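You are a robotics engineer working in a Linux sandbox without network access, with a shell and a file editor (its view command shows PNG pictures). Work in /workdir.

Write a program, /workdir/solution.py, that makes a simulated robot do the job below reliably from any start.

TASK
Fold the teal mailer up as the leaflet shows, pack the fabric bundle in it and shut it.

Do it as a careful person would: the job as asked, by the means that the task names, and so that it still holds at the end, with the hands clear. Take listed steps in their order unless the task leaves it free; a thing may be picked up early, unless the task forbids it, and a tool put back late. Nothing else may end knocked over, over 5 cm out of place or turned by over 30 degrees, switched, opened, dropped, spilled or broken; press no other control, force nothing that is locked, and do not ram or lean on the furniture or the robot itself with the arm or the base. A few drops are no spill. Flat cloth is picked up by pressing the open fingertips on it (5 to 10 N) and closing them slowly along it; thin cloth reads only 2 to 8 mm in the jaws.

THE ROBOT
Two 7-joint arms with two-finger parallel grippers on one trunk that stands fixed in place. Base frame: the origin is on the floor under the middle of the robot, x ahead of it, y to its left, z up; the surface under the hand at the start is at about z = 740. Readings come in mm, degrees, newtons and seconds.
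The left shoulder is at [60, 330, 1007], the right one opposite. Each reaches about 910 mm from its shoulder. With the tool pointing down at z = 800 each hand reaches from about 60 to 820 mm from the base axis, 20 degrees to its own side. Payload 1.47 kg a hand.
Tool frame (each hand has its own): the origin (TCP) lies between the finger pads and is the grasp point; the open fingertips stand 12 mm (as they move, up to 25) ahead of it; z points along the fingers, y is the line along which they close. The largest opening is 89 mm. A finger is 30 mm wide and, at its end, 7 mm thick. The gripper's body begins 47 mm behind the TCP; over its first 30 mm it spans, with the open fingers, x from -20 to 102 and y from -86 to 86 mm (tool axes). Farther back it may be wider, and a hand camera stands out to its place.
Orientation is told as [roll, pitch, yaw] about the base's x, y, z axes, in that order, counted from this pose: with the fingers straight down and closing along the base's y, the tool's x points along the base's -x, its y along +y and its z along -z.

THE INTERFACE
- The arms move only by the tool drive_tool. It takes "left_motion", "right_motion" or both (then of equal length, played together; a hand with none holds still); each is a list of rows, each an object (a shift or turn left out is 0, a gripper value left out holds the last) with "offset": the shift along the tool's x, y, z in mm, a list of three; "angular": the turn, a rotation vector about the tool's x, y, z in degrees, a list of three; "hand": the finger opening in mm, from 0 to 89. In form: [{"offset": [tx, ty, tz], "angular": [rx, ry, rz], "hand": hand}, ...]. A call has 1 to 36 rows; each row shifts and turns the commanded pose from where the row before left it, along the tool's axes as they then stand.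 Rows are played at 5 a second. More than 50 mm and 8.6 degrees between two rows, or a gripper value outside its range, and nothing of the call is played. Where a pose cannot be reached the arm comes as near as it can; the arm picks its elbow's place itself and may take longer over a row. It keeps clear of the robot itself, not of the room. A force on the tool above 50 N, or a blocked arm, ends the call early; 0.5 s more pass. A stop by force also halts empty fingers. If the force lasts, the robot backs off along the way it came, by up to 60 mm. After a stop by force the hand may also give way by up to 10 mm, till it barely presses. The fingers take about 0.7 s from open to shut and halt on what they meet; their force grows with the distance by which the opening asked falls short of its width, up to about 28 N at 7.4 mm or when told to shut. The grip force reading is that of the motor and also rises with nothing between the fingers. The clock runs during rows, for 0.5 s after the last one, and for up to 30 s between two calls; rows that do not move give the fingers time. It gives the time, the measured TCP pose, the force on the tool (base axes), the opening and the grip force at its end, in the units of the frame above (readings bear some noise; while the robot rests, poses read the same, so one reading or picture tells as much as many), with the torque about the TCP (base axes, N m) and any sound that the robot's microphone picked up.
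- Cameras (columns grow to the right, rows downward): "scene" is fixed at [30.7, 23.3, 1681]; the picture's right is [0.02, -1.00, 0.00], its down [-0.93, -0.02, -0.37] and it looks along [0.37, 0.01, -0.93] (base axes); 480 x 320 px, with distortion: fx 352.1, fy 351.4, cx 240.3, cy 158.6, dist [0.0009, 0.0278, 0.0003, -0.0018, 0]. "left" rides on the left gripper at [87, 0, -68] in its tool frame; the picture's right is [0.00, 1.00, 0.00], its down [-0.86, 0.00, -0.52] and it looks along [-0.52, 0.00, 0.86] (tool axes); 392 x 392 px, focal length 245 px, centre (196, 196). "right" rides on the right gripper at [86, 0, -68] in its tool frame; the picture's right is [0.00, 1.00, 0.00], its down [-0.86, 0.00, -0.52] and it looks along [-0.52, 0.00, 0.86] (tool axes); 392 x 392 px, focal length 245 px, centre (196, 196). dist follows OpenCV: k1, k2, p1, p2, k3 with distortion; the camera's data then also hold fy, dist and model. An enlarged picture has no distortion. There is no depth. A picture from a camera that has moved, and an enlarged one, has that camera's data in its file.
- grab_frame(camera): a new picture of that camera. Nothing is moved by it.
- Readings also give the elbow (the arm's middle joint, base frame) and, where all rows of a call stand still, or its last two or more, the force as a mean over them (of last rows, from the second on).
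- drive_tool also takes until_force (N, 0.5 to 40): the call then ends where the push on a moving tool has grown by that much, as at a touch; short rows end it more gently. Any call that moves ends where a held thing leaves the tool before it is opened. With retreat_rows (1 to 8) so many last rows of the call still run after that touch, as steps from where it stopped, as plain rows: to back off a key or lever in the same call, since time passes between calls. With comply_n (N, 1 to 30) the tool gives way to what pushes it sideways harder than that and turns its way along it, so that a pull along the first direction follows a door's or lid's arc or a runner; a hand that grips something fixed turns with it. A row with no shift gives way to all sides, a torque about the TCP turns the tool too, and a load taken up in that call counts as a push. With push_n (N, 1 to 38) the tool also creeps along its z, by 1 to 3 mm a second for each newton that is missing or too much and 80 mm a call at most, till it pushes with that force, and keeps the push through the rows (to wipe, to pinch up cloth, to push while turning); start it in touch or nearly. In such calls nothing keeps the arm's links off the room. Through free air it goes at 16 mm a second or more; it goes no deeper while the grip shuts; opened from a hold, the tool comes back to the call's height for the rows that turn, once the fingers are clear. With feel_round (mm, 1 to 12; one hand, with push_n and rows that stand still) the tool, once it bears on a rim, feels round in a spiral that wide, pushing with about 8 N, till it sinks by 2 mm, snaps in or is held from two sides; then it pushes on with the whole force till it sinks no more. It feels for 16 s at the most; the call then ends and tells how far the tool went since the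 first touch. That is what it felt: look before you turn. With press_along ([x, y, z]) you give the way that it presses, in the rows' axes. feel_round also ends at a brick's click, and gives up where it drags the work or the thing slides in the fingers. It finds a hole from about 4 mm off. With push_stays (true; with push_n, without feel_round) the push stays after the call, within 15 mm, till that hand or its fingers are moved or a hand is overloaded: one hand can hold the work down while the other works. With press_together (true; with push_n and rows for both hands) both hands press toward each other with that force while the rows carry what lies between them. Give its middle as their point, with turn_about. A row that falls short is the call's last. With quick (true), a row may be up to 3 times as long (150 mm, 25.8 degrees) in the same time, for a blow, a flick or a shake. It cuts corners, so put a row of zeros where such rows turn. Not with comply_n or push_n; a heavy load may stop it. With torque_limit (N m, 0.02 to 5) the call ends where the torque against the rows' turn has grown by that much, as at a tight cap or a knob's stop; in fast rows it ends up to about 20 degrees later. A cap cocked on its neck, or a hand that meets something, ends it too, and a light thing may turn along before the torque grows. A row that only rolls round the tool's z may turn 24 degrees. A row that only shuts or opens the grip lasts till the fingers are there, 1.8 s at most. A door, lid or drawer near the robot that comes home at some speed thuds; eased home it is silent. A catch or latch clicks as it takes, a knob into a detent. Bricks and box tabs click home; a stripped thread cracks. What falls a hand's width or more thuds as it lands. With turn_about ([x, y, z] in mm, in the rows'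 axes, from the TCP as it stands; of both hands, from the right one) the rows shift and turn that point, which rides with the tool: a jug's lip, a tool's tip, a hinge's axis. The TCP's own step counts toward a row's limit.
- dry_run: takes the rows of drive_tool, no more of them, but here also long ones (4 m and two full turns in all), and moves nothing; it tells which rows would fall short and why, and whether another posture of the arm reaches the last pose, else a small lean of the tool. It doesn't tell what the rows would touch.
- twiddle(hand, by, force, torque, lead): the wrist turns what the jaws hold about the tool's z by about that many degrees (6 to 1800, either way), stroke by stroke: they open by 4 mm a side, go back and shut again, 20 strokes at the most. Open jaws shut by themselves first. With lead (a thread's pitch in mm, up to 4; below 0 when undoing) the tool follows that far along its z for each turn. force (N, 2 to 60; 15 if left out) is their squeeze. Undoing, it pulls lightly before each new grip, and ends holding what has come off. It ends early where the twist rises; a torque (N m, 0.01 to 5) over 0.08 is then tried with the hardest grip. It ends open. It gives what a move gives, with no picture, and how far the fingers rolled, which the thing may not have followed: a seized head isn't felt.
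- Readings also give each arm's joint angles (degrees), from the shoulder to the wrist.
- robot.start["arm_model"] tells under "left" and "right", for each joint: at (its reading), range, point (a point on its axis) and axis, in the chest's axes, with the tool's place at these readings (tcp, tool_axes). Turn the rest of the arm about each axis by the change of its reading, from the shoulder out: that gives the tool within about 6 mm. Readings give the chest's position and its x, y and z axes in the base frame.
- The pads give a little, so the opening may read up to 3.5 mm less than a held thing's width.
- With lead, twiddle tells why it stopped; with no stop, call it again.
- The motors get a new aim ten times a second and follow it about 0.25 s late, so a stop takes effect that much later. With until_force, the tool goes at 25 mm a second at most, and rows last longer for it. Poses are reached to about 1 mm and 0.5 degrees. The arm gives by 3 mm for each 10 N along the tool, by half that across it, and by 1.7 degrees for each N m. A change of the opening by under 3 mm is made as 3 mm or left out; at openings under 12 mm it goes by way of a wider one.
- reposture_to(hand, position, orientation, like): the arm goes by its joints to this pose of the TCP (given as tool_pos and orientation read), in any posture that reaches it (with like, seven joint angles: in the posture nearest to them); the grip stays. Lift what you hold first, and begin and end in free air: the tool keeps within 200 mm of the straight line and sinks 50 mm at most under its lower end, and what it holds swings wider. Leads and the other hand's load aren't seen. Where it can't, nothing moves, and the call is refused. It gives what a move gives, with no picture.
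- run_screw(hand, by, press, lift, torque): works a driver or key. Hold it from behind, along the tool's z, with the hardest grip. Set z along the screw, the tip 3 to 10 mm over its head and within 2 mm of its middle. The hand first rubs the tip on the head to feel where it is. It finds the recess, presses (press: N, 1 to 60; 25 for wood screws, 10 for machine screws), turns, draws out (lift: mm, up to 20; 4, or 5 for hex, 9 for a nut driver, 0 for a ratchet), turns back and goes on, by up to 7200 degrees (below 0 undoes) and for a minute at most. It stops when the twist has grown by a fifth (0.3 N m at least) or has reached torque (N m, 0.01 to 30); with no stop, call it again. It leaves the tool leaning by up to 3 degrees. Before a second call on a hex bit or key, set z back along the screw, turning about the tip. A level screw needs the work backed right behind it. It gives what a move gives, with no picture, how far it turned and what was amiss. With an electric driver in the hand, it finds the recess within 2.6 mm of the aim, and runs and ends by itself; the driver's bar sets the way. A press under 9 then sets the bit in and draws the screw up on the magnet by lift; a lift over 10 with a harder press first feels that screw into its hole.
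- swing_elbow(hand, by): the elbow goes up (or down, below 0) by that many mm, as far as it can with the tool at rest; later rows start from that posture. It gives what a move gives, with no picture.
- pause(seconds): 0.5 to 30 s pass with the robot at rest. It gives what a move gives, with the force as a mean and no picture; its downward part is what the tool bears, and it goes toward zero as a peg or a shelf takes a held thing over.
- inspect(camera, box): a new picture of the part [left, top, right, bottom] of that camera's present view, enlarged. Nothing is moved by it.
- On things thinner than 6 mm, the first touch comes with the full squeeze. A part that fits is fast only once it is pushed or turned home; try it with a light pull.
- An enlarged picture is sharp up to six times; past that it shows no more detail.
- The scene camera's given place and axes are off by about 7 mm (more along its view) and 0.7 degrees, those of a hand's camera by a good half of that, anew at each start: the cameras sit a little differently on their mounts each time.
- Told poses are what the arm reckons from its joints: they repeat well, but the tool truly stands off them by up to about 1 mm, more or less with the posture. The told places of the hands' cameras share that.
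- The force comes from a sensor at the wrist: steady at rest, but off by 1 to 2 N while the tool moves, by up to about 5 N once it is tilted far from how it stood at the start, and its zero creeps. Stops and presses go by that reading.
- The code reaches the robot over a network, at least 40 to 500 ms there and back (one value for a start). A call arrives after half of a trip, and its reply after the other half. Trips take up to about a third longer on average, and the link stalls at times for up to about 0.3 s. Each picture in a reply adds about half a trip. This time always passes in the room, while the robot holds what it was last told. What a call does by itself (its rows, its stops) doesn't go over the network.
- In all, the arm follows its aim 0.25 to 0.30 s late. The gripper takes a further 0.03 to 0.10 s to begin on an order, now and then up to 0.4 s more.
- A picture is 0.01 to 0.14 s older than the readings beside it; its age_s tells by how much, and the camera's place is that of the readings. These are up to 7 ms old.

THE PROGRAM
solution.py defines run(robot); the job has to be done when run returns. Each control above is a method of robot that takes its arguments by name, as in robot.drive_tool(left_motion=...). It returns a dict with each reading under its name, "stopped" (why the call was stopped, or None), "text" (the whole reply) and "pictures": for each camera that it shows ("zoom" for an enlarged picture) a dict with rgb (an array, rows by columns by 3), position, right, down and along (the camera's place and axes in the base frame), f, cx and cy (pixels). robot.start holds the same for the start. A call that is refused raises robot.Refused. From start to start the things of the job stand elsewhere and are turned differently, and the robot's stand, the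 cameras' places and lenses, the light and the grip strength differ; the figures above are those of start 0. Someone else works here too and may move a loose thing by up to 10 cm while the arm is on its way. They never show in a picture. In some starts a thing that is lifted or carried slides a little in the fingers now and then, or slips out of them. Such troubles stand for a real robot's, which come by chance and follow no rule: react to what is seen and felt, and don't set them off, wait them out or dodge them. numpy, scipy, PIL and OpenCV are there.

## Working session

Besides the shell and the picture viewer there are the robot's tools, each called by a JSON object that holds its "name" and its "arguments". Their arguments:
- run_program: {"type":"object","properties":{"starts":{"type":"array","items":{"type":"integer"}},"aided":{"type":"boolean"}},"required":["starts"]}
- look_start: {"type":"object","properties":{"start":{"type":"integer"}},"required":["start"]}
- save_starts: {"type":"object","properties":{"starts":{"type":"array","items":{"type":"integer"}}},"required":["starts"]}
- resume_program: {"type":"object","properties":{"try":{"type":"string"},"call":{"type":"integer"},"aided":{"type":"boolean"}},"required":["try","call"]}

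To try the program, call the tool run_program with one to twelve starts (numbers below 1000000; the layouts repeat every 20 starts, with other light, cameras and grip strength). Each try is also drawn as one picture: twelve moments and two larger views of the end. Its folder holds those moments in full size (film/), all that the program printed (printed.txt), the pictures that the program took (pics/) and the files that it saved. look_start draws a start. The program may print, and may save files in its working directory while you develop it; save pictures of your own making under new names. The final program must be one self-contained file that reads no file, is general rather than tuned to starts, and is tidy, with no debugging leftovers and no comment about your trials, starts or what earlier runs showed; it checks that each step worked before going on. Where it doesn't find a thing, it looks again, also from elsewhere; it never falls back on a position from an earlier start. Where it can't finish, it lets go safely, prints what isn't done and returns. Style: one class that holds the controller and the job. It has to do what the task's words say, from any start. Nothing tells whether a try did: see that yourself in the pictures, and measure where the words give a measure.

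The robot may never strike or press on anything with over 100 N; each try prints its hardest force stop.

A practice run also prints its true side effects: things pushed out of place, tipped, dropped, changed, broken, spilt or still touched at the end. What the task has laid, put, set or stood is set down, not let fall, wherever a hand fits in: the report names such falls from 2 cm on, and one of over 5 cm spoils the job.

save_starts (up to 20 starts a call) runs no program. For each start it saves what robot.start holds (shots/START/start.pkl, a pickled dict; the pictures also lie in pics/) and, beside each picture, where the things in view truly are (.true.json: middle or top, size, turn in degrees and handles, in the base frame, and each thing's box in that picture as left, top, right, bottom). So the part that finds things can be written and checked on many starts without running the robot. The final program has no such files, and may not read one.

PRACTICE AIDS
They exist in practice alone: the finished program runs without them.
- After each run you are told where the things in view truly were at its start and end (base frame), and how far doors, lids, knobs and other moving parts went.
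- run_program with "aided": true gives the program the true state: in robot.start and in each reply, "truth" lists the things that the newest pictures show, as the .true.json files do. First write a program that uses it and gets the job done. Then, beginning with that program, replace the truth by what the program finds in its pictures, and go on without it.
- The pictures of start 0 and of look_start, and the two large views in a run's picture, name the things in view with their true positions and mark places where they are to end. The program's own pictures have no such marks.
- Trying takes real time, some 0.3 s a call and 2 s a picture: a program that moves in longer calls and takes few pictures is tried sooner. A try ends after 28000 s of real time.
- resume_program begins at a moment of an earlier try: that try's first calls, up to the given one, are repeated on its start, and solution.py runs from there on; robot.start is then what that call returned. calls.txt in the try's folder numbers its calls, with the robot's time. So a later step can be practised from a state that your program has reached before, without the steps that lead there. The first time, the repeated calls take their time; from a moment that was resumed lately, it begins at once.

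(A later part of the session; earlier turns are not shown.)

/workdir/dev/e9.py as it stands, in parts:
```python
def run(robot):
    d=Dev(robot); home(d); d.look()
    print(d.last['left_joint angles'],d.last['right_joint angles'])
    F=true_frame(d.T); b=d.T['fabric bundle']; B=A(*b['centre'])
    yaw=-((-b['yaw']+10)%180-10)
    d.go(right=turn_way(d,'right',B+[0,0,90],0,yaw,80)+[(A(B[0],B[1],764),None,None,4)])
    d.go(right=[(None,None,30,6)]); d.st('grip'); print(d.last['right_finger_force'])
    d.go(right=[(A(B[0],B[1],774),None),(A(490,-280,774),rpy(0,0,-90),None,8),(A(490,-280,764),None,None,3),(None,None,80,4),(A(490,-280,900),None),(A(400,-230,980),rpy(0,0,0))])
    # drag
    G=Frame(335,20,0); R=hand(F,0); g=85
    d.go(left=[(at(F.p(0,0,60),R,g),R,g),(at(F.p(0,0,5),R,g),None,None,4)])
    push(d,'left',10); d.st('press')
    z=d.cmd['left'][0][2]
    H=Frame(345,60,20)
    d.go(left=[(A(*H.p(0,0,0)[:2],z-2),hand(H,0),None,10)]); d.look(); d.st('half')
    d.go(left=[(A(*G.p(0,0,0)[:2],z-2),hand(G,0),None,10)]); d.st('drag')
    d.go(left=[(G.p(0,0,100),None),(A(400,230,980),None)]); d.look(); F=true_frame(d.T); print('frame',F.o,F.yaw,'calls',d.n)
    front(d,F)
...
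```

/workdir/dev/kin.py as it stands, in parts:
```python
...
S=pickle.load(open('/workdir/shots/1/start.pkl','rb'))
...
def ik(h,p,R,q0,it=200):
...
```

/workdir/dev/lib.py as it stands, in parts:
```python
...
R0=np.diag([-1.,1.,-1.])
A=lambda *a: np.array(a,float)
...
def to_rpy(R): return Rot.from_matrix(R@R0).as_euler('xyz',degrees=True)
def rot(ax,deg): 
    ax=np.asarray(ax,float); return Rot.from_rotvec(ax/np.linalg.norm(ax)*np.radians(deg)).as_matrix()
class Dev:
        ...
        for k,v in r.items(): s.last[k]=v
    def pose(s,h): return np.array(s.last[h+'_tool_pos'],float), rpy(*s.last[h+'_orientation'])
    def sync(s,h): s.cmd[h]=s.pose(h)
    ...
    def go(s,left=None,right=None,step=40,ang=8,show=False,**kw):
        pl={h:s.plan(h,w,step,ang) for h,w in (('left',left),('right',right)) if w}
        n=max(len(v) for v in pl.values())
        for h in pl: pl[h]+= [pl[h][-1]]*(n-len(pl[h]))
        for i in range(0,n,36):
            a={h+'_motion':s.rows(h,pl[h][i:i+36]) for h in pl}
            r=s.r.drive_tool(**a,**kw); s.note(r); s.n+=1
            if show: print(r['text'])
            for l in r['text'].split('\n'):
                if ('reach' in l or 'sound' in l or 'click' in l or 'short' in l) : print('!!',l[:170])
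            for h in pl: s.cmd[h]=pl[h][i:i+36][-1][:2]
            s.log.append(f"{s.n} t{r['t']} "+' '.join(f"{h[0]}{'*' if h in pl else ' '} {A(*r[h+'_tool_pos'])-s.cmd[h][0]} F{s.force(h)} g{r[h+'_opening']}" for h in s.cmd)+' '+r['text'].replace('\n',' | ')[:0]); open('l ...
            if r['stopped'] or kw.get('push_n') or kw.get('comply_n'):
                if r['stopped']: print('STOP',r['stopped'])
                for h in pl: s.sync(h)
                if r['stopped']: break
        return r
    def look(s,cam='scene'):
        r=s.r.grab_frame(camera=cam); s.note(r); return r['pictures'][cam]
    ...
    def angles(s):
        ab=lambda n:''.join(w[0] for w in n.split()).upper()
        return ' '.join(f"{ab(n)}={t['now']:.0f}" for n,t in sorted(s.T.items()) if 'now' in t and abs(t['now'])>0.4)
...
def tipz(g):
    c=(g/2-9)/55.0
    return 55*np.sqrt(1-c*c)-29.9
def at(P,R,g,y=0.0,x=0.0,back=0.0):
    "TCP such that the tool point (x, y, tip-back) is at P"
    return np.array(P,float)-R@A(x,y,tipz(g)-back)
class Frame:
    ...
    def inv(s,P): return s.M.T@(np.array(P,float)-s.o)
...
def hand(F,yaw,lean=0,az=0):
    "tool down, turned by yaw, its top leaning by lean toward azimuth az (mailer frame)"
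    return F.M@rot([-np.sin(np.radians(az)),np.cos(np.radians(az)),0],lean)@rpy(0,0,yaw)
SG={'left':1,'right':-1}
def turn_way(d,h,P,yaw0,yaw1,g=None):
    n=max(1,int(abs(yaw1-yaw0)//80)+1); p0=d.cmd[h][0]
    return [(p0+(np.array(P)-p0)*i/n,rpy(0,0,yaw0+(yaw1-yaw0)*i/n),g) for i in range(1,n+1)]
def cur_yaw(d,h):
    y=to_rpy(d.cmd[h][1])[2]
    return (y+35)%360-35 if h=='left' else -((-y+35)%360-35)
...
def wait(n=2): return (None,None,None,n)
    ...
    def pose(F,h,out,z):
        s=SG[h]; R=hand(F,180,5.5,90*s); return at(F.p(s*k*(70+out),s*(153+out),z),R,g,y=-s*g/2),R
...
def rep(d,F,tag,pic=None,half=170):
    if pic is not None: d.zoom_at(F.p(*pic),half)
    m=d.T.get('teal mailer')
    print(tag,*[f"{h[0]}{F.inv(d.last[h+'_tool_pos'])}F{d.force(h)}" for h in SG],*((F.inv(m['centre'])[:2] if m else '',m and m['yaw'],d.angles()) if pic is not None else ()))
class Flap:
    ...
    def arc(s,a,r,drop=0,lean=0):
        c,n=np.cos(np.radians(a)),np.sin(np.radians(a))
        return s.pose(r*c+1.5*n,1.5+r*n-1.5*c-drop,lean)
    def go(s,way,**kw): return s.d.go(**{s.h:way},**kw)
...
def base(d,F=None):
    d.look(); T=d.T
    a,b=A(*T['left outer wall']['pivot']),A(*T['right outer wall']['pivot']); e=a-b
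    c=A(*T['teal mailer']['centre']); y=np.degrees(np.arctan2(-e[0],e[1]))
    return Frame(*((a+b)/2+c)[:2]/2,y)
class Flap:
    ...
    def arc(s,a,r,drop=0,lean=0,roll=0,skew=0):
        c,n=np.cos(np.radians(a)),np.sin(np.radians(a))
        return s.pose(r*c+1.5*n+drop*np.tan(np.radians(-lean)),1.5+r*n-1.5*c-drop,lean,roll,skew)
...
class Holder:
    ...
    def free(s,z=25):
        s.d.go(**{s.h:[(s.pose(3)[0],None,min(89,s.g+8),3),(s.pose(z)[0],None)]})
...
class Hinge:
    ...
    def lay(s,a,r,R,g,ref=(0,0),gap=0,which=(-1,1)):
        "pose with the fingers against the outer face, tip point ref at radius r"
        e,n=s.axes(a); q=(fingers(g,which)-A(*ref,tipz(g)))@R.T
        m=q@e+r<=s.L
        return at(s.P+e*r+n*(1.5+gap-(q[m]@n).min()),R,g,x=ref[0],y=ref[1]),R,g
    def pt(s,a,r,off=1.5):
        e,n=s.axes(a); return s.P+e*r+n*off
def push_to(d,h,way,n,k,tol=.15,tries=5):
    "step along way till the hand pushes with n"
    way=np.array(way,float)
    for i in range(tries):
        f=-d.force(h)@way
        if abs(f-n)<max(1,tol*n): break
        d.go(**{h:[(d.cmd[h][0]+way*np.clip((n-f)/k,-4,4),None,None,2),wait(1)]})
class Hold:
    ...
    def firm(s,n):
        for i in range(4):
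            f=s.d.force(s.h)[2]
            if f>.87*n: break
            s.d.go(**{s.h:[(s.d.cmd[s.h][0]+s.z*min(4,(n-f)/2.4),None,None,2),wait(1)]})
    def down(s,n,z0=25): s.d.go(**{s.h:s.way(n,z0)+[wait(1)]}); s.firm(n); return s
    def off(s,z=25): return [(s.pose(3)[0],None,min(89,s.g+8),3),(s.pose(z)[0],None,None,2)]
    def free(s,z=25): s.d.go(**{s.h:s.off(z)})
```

```bash
cd /workdir && cat dev/kin.py; grep -n "would\|out of reach\|short" runs/026_start15/calls.txt | head; sed -n 1,3p runs/026_start15/calls.txt | cut -c1-300; tail -12 runs/026_start15/log.txt
```

```text
import pickle, numpy as np
from lib import *
S=pickle.load(open('/workdir/shots/1/start.pkl','rb'))
CH=A(0,0,1007)
def fk(h,q):
    m=S['arm_model'][h]; R=np.eye(3); t=np.zeros(3); P=[];W=[]
    for i in range(7):
        p=R@A(*m['point'][i])+t; w=R@A(*m['axis'][i]); P.append(p+CH); W.append(w)
        Q=rot(w,q[i]-m['at'][i]); R=Q@R; t=Q@(t-p)+p
    return R@A(*m['tcp'])+t+CH, R@np.array(m['tool_axes']).T, np.array(P), np.array(W)
NOM={'left':A(30,-5,0,112,0,72,-150),'right':A(30,-5,0,112,0,72,-150)}
def ik(h,p,R,q0,it=200):
    m=S['arm_model'][h]; lo,hi=np.array(m['range']).T; q=np.array(q0,float)
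    for k in range(it):
        t,Q,P,W=fk(h,q)
        e=np.r_[(p-t)/300,Rot.from_matrix(R@Q.T).as_rotvec()]
        if np.abs(e).max()<2e-4 and k>5: break
        J=np.vstack([np.cross(W,t-P).T/300,W.T])
        Ji=J.T@np.linalg.inv(J@J.T+1e-3*np.eye(6))
        z=(q-(lo+hi)/2)/((hi-lo)/2); push=-0.02*z**7 if k<it-30 else 0*z
        dq=Ji@e+(np.eye(7)-Ji@J)@push
        q=np.clip(q+np.degrees(dq)*min(1,.3/max(1e-9,np.abs(dq).max())),lo,hi)
    return q,np.linalg.norm(p-t),np.degrees(np.linalg.norm(e[3:]))
def track(h,poses,q0):
    q=np.array(q0,float); p,R=fk(h,q)[:2]; out=[]
    for p1,R1 in poses:
        rv=Rot.from_matrix(R.T@R1).as_rotvec(); n=max(1,int(max(np.linalg.norm(p1-p)/60,np.degrees(np.linalg.norm(rv))/15)))
        for i in range(1,n+1): q,ep,er=ik(h,p+(p1-p)*i/n,R@Rot.from_rotvec(rv*i/n).as_matrix(),q,60)
        out.append((q.copy(),ep,er)); p,R=p1,R1
    return out
1 1.3 s reposture_to
2 3.7 s reposture_to
3 11.1 s drive_tool
25 t75.2 l  [ 4.  -1.1  6.7] F[0.7 0.6 1.3] g88.8 r* [-8.7  1.3  6.6] F[0.3 0.2 3.7] g88.8 
26 t78.1 l  [6.8 0.1 6.6] F[ 6.7  0.4 -1.4] g89.2 r* [-5.8  2.7  9.6] F[-14.5  -4.4  24.3] g89.2 
27 t81.9 l  [ 4.1 -1.2  6.6] F[ 0.  -0.4  1.1] g88.8 r* [-2.2 -0.7 -2. ] F[-0.2 -0.1 -0.8] g88.8 
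28 t84.7 l* [ 2.6 -1.   5.8] F[-0.1 -0.2 -0.5] g88.8 r  [-1.8 -0.5 -2.1] F[-0.2 -0.1 -0.6] g88.8 
29 t91.9 l* [ 1.6 -1.   5.5] F[ 0.3 -0.1 -0.1] g88.8 r* [ 0.8  0.4 -3.6] F[-0.5 -0.2 -0.6] g88.8 
30 t95.2 l* [1.8 1.6 5. ] F[-3.9  5.7 16.8] g89.2 r  [ 0.3  0.5 -3.7] F[-0.4  0.2 -0.3] g88.8 
31 t97.8 l  [2.2 1.3 4.9] F[-2.9  5.3 16.3] g89.2 r* [  3.6 -12.2  73.5] F[-0.6 -0.1  0.3] g88.8 
32 t102.4 l  [2.2 1.3 4.9] F[-2.8  4.8 16.3] g89.2 r* [  1.1 -12.4  72.5] F[-0.2  0.2  0.3] g88.8 
33 t107.5 l  [2.3 1.2 4.9] F[-2.5  4.3 16.1] g89.2 r* [  2.9 -13.3  69.8] F[-0.2  0.1  0.1] g88.8 
34 t110.4 l  [2.3 1.1 4.9] F[-2.5  4.5 16. ] g89.2 r* [  2.9 -13.1  69.8] F[-0.2  0.2 -0.4] g88.8 
35 t115.0 l  [2.2 1.3 4.9] F[-2.9  4.5 16.8] g89.2 r* [ -0.2 -12.2  72.6] F[-0.2  1.  -0.6] g88.8 
36 t117.8 l* [ 0.2  0.5 -0. ] F[ 0.4 -0.1  0.1] g88.8 r  [ -0.1 -12.2  72.2] F[-0.2  0.5  0. ] g88.8 
```

```bash
cd /workdir && python3 - <<'E'
import cv2
a=cv2.imread('runs/025_start15/pics/026_zoom.png');b=cv2.imread('runs/025_start15/pics/060_zoom.png')
import numpy as np
a=cv2.resize(a[0:300,130:370],None,fx=3,fy=3,interpolation=cv2.INTER_CUBIC);b=cv2.resize(b[0:300,0:350],None,fx=3,fy=3,interpolation=cv2.INTER_CUBIC)
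cv2.imwrite('a.png',(255*(np.hstack([a,b])/255.)**.7).astype('uint8'))
E
```

```text
(no output)
```

View /workdir/a.png

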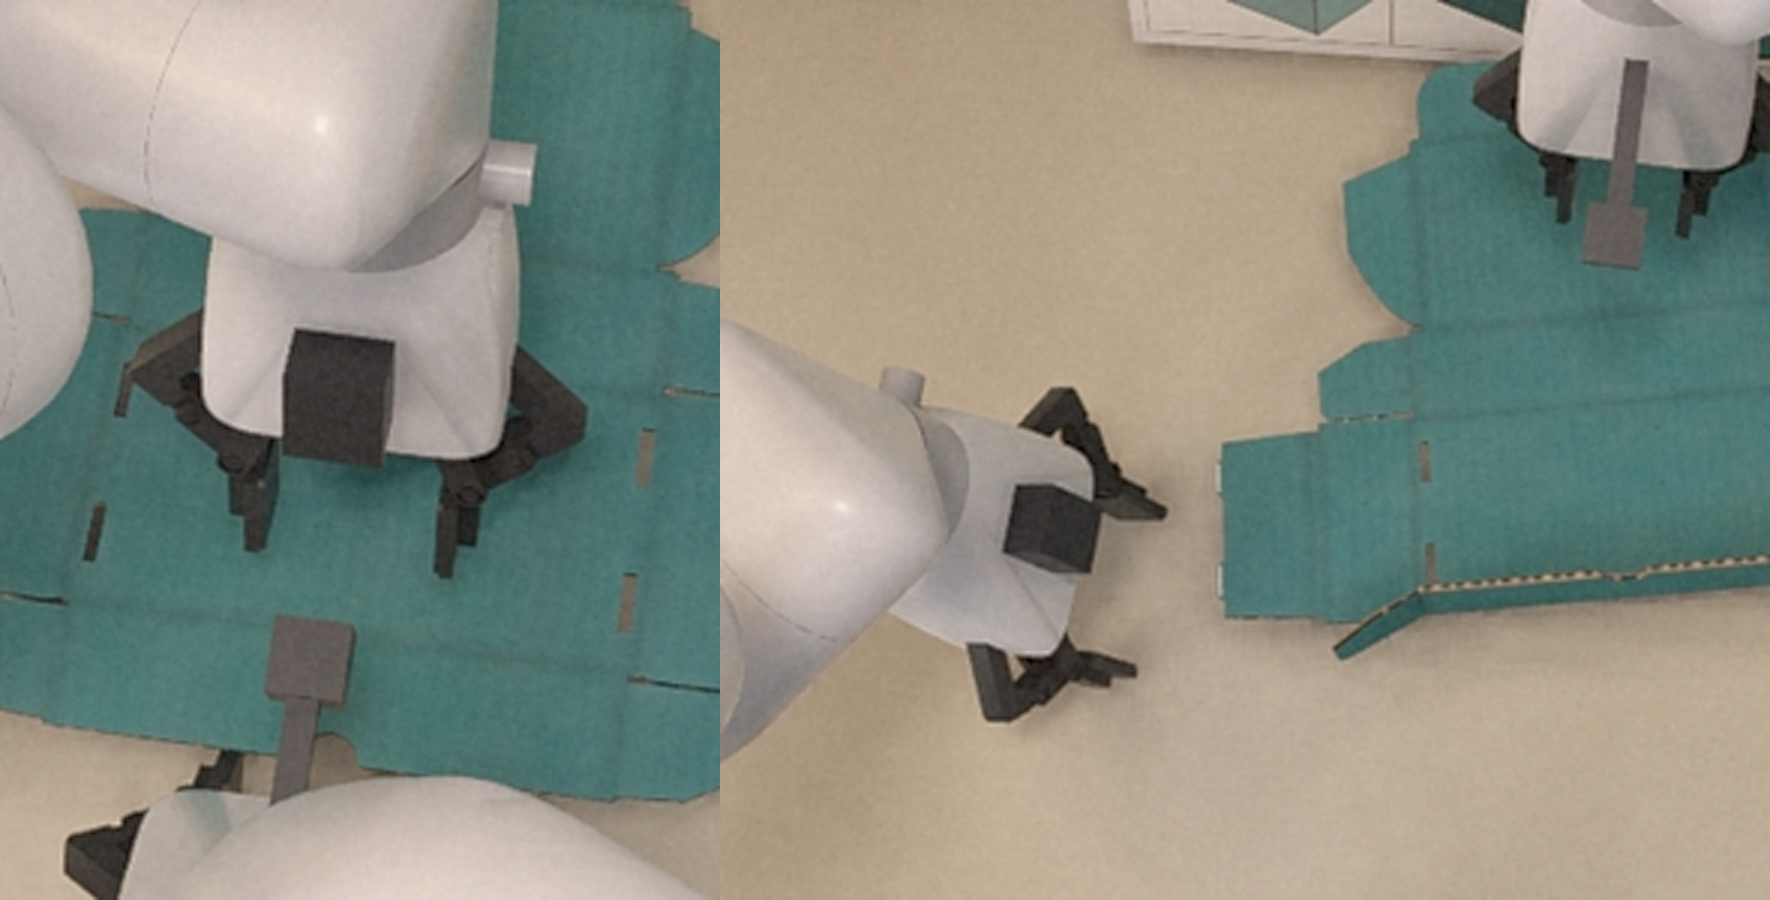

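```bash
cd /workdir && cat > dev/geo.py <<'E'
"offline clearance / reach checker"
import sys; sys.path.insert(0,'/workdir/dev')
import numpy as np
from scipy.spatial import cKDTree as KD
from matplotlib.path import Path
E
python3 -c "import matplotlib; print(matplotlib.__version__)"; cat > dev/geo.py <<'E'
"offline clearance / reach checker"
import sys; sys.path.insert(0,'/workdir/dev')
from lib import *
import kin
from scipy.spatial import cKDTree as KD
from functools import lru_cache
def shell(x,y,z,st=4):
    G=np.stack(np.meshgrid(*[np.linspace(a,b,max(2,int(abs(b-a)/st)+2)) for a,b in (x,y,z)],indexing='ij'),-1)
    m=np.ones(G.shape[:3],bool); m[1:-1,1:-1,1:-1]=False; return G[m]
@lru_cache(None)
def parts(g):
    t=tipz(g); f=[];k=[]
    for s in np.arange(0,92,3):
        w=15 if s<37 else 20
        for sg in (-1,1): (f if s<37 else k).append(shell((-w,w),(sg*(g/2 if s<60 else 10),sg*(g/2+min(41.5,6+.5*s))),(t-s,t-s),3))
    b=[shell((-20,20),(-40,40),(-47,-65))]
    for z in np.arange(65,172,5):
        w=np.interp(z,(65,130),(24,37.5)); q=shell((-w,w),(-55,55),(-z,-z),5); b.append(q[(abs(q[:,0])>w-1)|(abs(q[:,1])>54)|(z==65)])
    b.append(shell((-48,-20),(-17,17),(-75,-120)))
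    b.append(np.array([(44*np.cos(a),44*np.sin(a),-z) for z in range(172,290,6) for a in np.linspace(0,6.28,40)]))
    c=[shell((72,102),(-15,15),(-53,-85))]+[shell((x-4,x+4),(-5,5),(z,z)) for x,z in zip(np.linspace(80,37,14),np.linspace(-80,-140,14))]
    return dict(finger=np.vstack(f),knuckle=np.vstack(k),body=np.vstack(b),camera=np.vstack(c))
def cloud(p,R,g): return {n:p+q@R.T for n,q in parts(int(round(g))).items()}
def poly(P,st=2.5):
    P=np.array(P,np.float32); lo,hi=P.min(0),P.max(0)
    G=np.stack(np.meshgrid(np.linspace(lo[0],hi[0],int((hi[0]-lo[0])/st)+2),np.linspace(lo[1],hi[1],int((hi[1]-lo[1])/st)+2)),-1).reshape(-1,2)
    G=np.array([q for q in G if cv2.pointPolygonTest(P,(float(q[0]),float(q[1])),True)>-.1]); return np.c_[G,np.full(len(G),1.5)]
rect=lambda a,b,c,d:[(a,c),(b,c),(b,d),(a,d)]
PAN={'base':(None,None,None,rect(-54,54,-103,103)),'FW':('base',(-54,0),(0,1,0),rect(-101,-54,-101,101)),'BW':('base',(54,0),(0,-1,0),rect(54,101,-101,101)),
 'L':('BW',(101,0),(0,-1,0),rect(101,205.7,-93.5,93.5)),'TF':('L',(205.7,0),(0,-1,0),[(205.7,-88),(230,-88),(243,-82),(248,-70),(248,70),(243,82),(230,88),(205.7,88)])}
for n,s in (('L',1),('R',-1)):
    ear=lambda k:[(k*58,s*100),(k*100,s*100),(k*98,s*126),(k*83,s*152),(k*61,s*152)]
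    PAN.update({n+'FE':('FW',(0,s*99.8),(s,0,0),ear(-1)),n+'BE':('BW',(0,s*99.8),(s,0,0),ear(1)),
     n+'LW':('L',(0,s*92),(s,0,0),[(106,s*92),(110,s*100),(116,s*110),(126,s*120),(150,s*132),(188,s*132),(201,s*118),(201,s*92)]),
     n+'OW':('base',(0,s*103.2),(s,0,0),rect(-56,56,s*103.2,s*150.2)),n+'WT':(n+'OW',(0,s*150.2),(s,0,0),rect(-54,54,s*150.2,s*157)),
     n+'IW':(n+'WT',(0,s*157),(s,0,0),[(-53,s*157),(53,s*157),(49,s*204),(38,s*207),(-38,s*207),(-49,s*204)])})
PTS={n:poly(v[3]) for n,v in PAN.items()}
def panels(ang,F):
    T={}; out={}
    for n,(par,P,ax,_) in PAN.items():
        if par is None: T[n]=(F.M,F.o)
        else:
            Q=rot(ax,ang.get(n,0)); P=A(*P,1.5); R,t=T[par]; T[n]=(R@Q,R@(P-Q@P)+t)
        out[n]=PTS[n]@T[n][0].T+T[n][1]
    return out
def gap(a,b): return KD(b).query(a)[0].min()
def box_gap(C,ang,F,skip=()):
    P=panels(ang,F); t={n:KD(c) for n,c in C.items()}
    return min((t[n].query(q)[0].min()-1.5,n,m) for n in C for m,q in P.items() if (n,m) not in skip and m not in skip)
class Fake:
    fake=True
    def __init__(s):
        s.q={h:kin.ik(h,A(400,SG[h]*230,980),R0,[18,-10,0,130,0,60,-162])[0] for h in SG}; s.P={h:(A(400,SG[h]*230,980),R0) for h in SG}; s.g={h:89 for h in SG}
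        s.t=0; s.reset(); s.start=s.read()
    def reset(s): s.w={}
    def worst(s,k,v):
        if k not in s.w or v<s.w[k]: s.w[k]=v
    def read(s):
        r=dict(t=s.t,stopped=None,text='',pictures={})
        for h in SG: r.update({h+'_tool_pos':s.P[h][0],h+'_orientation':to_rpy(s.P[h][1]),h+'_force':A(0,0,0),h+'_opening':s.g[h],h+'_finger_force':0})
        return r
    def drive_tool(s,left_motion=None,right_motion=None,**kw):
        M={h:m for h,m in (('left',left_motion),('right',right_motion)) if m}
        for i in range(len(next(iter(M.values())))):
            for h,m in M.items():
                p,R=s.P[h]; s.P[h]=(p+R@A(*m[i]['offset']),R@Rot.from_rotvec(m[i]['angular'],degrees=True).as_matrix()); s.g[h]=m[i].get('hand',s.g[h])
                s.q[h],ep,er=kin.ik(h,*s.P[h],s.q[h],45); lo,hi=np.array(kin.S['arm_model'][h]['range']).T; mg=np.minimum(s.q[h]-lo,hi-s.q[h])
                s.worst('ik '+h[0],(-round(ep+er,1),)); s.worst('joint '+h[0],(round(mg.min()),int(mg.argmin())+1))
            C={h:cloud(*s.P[h],s.g[h]) for h in SG}; s.t+=.2
            if np.linalg.norm(s.P['left'][0]-s.P['right'][0])<330:
                t={n:KD(c) for n,c in C['left'].items()}
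                s.worst('hands',min((round(t[n].query(c[::2])[0].min()),n,m) for n in t for m,c in C['right'].items()))
            for h in SG: s.worst('table',min((round(c[:,2].min()-740),h[0],n) for n,c in C[h].items() if n!='finger'))
        s.t+=1; return s.read()
    def report(s,tag): print(tag,f't{s.t:.0f}',*[f'{k}:{",".join(map(str,v))}' for k,v in sorted(s.w.items()) if not(k[:2]=='ik' and v[0]>-1) and not(k[0]=='j' and v[0]>15) and not(k=='hands' and v[0]>40) and not(k=='table' and v[0]>30)]); s.reset()
def offline(*files):
    G=dict(globals())
    for f in files: exec(open('/workdir/dev/'+f).read(),G)
    import lib
    nop=lambda *a,**k: None
    G.update(push_to=nop,bear=nop,rep=lambda d,F,tag,*a:d.r.report(tag),base=lambda d,F=None:d.F,variant=lambda:0); lib.Hold.firm=nop; lib.Dev.look=nop
    d=Dev(Fake()); return G,d
E
cat > dev/s1.py <<'E'
def front(d,F,ph='left',hh='right'):
    g=89; U=F.M[:,0]; see=(0,0,30); k=SG[ph]; go=lambda p=None,h=None: d.go(**{ph:p,hh:h})
    H=Hold(d,F,hh,78,0,180,25,0,89); R=hand(F,0,2,0); P=lambda u,z,R=R: (at(F.p(u,0,z),R,g,x=-15),R,g)
    go(turn_way(d,ph,F.p(-130,100*k,130),cur_yaw(d,ph),F.yaw,g)+[P(-108,25)],turn_way(d,hh,F.p(110,-80*k,130),cur_yaw(d,hh),F.yaw-180*k,89)+[H.pose(40)])
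    d.sync('left'); d.sync('right'); H.down(20)
    go([P(-108,4)+(3,),P(-108,0)+(2,),wait(1)]); push_to(d,ph,(0,0,-1),2.5,3)
    z=d.cmd[ph][0][2]-P(0,0)[0][2]; n=9
    go([P(-101,z+.5)+(2,),P(-101+n/1.5,z+1.5)+(3,),wait(1)]); push_to(d,ph,U,n,1.4); rep(d,F,'edge')
    r=54-F.inv(d.cmd[ph][0]+R@A(-15,0,tipz(g)))[0]; print('r',r,'z',z)
    B=Hinge(F,(54,0,1.5),(-1,0,0),(0,0,1),155); arc=lambda a,r: (at(B.pt(a,r,1.5-z),R,g,x=-15),R,g)
    go([arc(a,r) for a in list(np.arange(1.5,16,1.5))+list(np.arange(17,36,2))]+[wait(1)]); rep(d,F,'35')
    go([arc(a,r) for a in np.arange(32,19,-3)]+[arc(17,r+3),arc(14,r+6),arc(13,r+9),arc(13,162),wait(1)])
    R=hand(F,0,26,180); W=Hinge(F,(-54,0,1.5),(-1,0,0),(0,0,1),47)
    go([P(-112,25,R),P(-104,15.5,R),P(-90,15.5,R)+(3,),wait(1)]); rep(d,F,'prop',see)
    H2=Hold(d,F,hh,0,0,180,25,0,89)
    go(None,H.off(25)+[H2.pose(25)])
    go([wait(3),P(-84,18,R)+(3,),P(-80,21,R)+(3,),wait(1)],[H2.pose(15),H2.pose(3)+(4,),H2.pose(3,7)+(3,),wait(1)]); rep(d,F,'down',see); H2.firm(18)
    L=lambda a: W.lay(a,34,hand(F,0,np.interp(a,(90,150),(26,5)),180),g,ref=(-15,0))
    go([L(a) for a in list(range(54,97,6))+list(range(85,34,-10))])
    go(None,H2.off(10)); F=base(d); W=Hinge(F,(-54,0,1.5),(-1,0,0),(0,0,1),47)
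    H3=Hold(d,F,hh,35,0,180,25,0,89);  H3.down(18,10); rep(d,F,'hop',see)
    go([L(a) for a in range(42,151,6)]+[wait(1)]); rep(d,F,'150',see)
    go([L(a) for a in range(155,166,5)]+[wait(1)]); rep(d,F,'165',see)
    go([L(a) for a in range(170,181,5)]+[wait(1)]); rep(d,F,'180',see)
    go([L(a) for a in range(165,74,-10)]+[P(-80,70,R)]); rep(d,F,'free',see)
    H3.free(90)
def back(d,F,ph='left',hh='right'):
    g=89; see=(60,0,70); k=SG[ph]; v=-10*k; C=Hinge(F,(54,v,1.5),(1,0,0),(0,0,1),194); go=lambda p=None,h=None: d.go(**{ph:p,hh:h})
    H=Hold(d,F,hh,0,-182*k,180-90*k,25,-90*k,89); R=hand(F,0,8,0); P=lambda u,z: (at(F.p(u,v,z),R,g,x=15),R,g)
    go([(F.p(-90,60*k,130),hand(F,0)),(F.p(100,100*k,130),None)],turn_way(d,hh,F.p(0,-200*k,130),F.yaw-180*k,F.yaw-270*k,89)+[H.pose(40)]); d.sync(hh); H.down(18)
    L=lambda a,r,lean: C.lay(a,r,hand(F,0,lean,0),g,ref=(15,0))
    go([P(256,90),P(254,8)+(4,),P(241,8)+(3,),wait(1)]); rep(d,F,'seat',see,230)
    go([(at(C.pt(a,190)+R[:,2]*24,R,g,x=15),R,g) for a in range(12,73,4)]+[wait(1)]); rep(d,F,'70',see,230)
    go([L(a,np.interp(a,(90,150),(165,100)),np.interp(a,(75,120),(8,0))) for a in range(80,151,5)]+[wait(1)]); rep(d,F,'150',see,230)
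    go([L(a,np.interp(a,(150,158),(100,75)),0) for a in range(152,165,3)]+[wait(1)]); rep(d,F,'164',see,230)
    go([L(a,np.interp(a,(90,150,158),(165,100,75)),np.interp(a,(75,120),(8,0))) for a in range(158,69,-8)]+[P(130,230)]); rep(d,F,'free',see,230)
    H.free(100); d.look(); print(d.angles())
E
cat > dev/c1.py <<'E'
from geo import *
for x,y,ph,hh in ((335,60,'left','right'),(310,60,'left','right'),(335,-40,'right','left')):
    G,d=offline('s1.py'); d.F=F=Frame(x,y,0); print(x,y,ph)
    G['front'](d,F,ph,hh); G['back'](d,F,ph,hh)
E
cd dev && time python3 c1.py
```

```text
335 60 left
edge t14 joint l:10,4 table:18,r,camera
r 149.0 z 0.0
35 t19 table:18,r,camera
prop t25 joint l:15,4 table:18,r,camera
down t30 table:19,r,camera
hop t39 hands:31,finger,finger table:19,r,camera
150 t44 hands:14,body,body table:19,r,camera
165 t46 hands:8,body,body table:19,r,camera
180 t47 hands:7,body,body table:19,r,camera
free t51 hands:8,body,body joint l:15,4 table:19,r,camera
seat t64 hands:28,knuckle,knuckle joint l:14,4 table:19,r,camera
70 t68 table:19,r,camera
150 t72 table:19,r,camera
164 t75 table:19,r,camera
free t78 table:19,r,camera

310 60 left
edge t14 joint l:8,4 table:18,r,camera
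r 149.0 z 0.0
35 t19 table:18,r,camera
prop t25 joint l:13,4 table:18,r,camera
down t30 table:19,r,camera
hop t39 hands:31,finger,finger table:19,r,camera
150 t44 hands:14,body,body table:19,r,camera
165 t46 hands:8,body,body table:19,r,camera
180 t47 hands:7,body,body table:19,r,camera
free t51 hands:8,body,body joint l:14,4 table:19,r,camera
seat t64 hands:28,knuckle,knuckle joint l:12,4 table:19,r,camera
70 t68 table:19,r,camera
150 t72 table:19,r,camera
164 t75 table:19,r,camera
free t78 table:19,r,camera

335 -40 right
edge t14 joint r:12,4 table:18,l,camera
r 149.0 z 0.0
35 t19 table:18,l,camera
prop t25 table:18,l,camera
down t30 table:19,l,camera
hop t39 hands:31,finger,finger table:19,l,camera
150 t44 hands:14,body,body table:19,l,camera
165 t46 hands:8,body,body table:19,l,camera
180 t47 hands:7,body,body table:19,l,camera
free t51 hands:8,body,body table:19,l,camera
seat t64 hands:28,knuckle,knuckle table:19,l,camera
70 t68 table:19,l,camera
150 t72 table:19,l,camera
164 t75 table:19,l,camera
free t78 table:19,l,camera
Traceback (most recent call last):
  File "<string>", line 1, in <module>
    import matplotlib; print(matplotlib.__version__)
    ^^^^^^^^^^^^^^^^^
ModuleNotFoundError: No module named 'matplotlib'

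real	2m51.190s
user	2m50.321s
sys	0m0.868s
```

```bash
cd /workdir; ls dev runs
```

```text
dev:
c1.py
e1.py
e10.py
e11.py
e12.py
e13.py
e2.py
e3.py
e4.py
e5.py
e6.py
e7.py
e8.py
e9.py
geo.py
kin.py
lib.py
log.txt
m.py
rect.py
s1.py

runs:
002_start1
003_start1
004_start1
005_start1
006_start1
007_start14
007_start6
008_start14
009_start14
010_start14
011_start14
012_start14
013_start14
013_start6
014_start1
015_start14
016_start14
017_start14
017_start15
018_start15
019_start11
019_start15
020_start11
020_start15
021_start11
022_start15
023_start11
023_start15
024_start11
024_start15
025_start15
025_start35
026_start15
```

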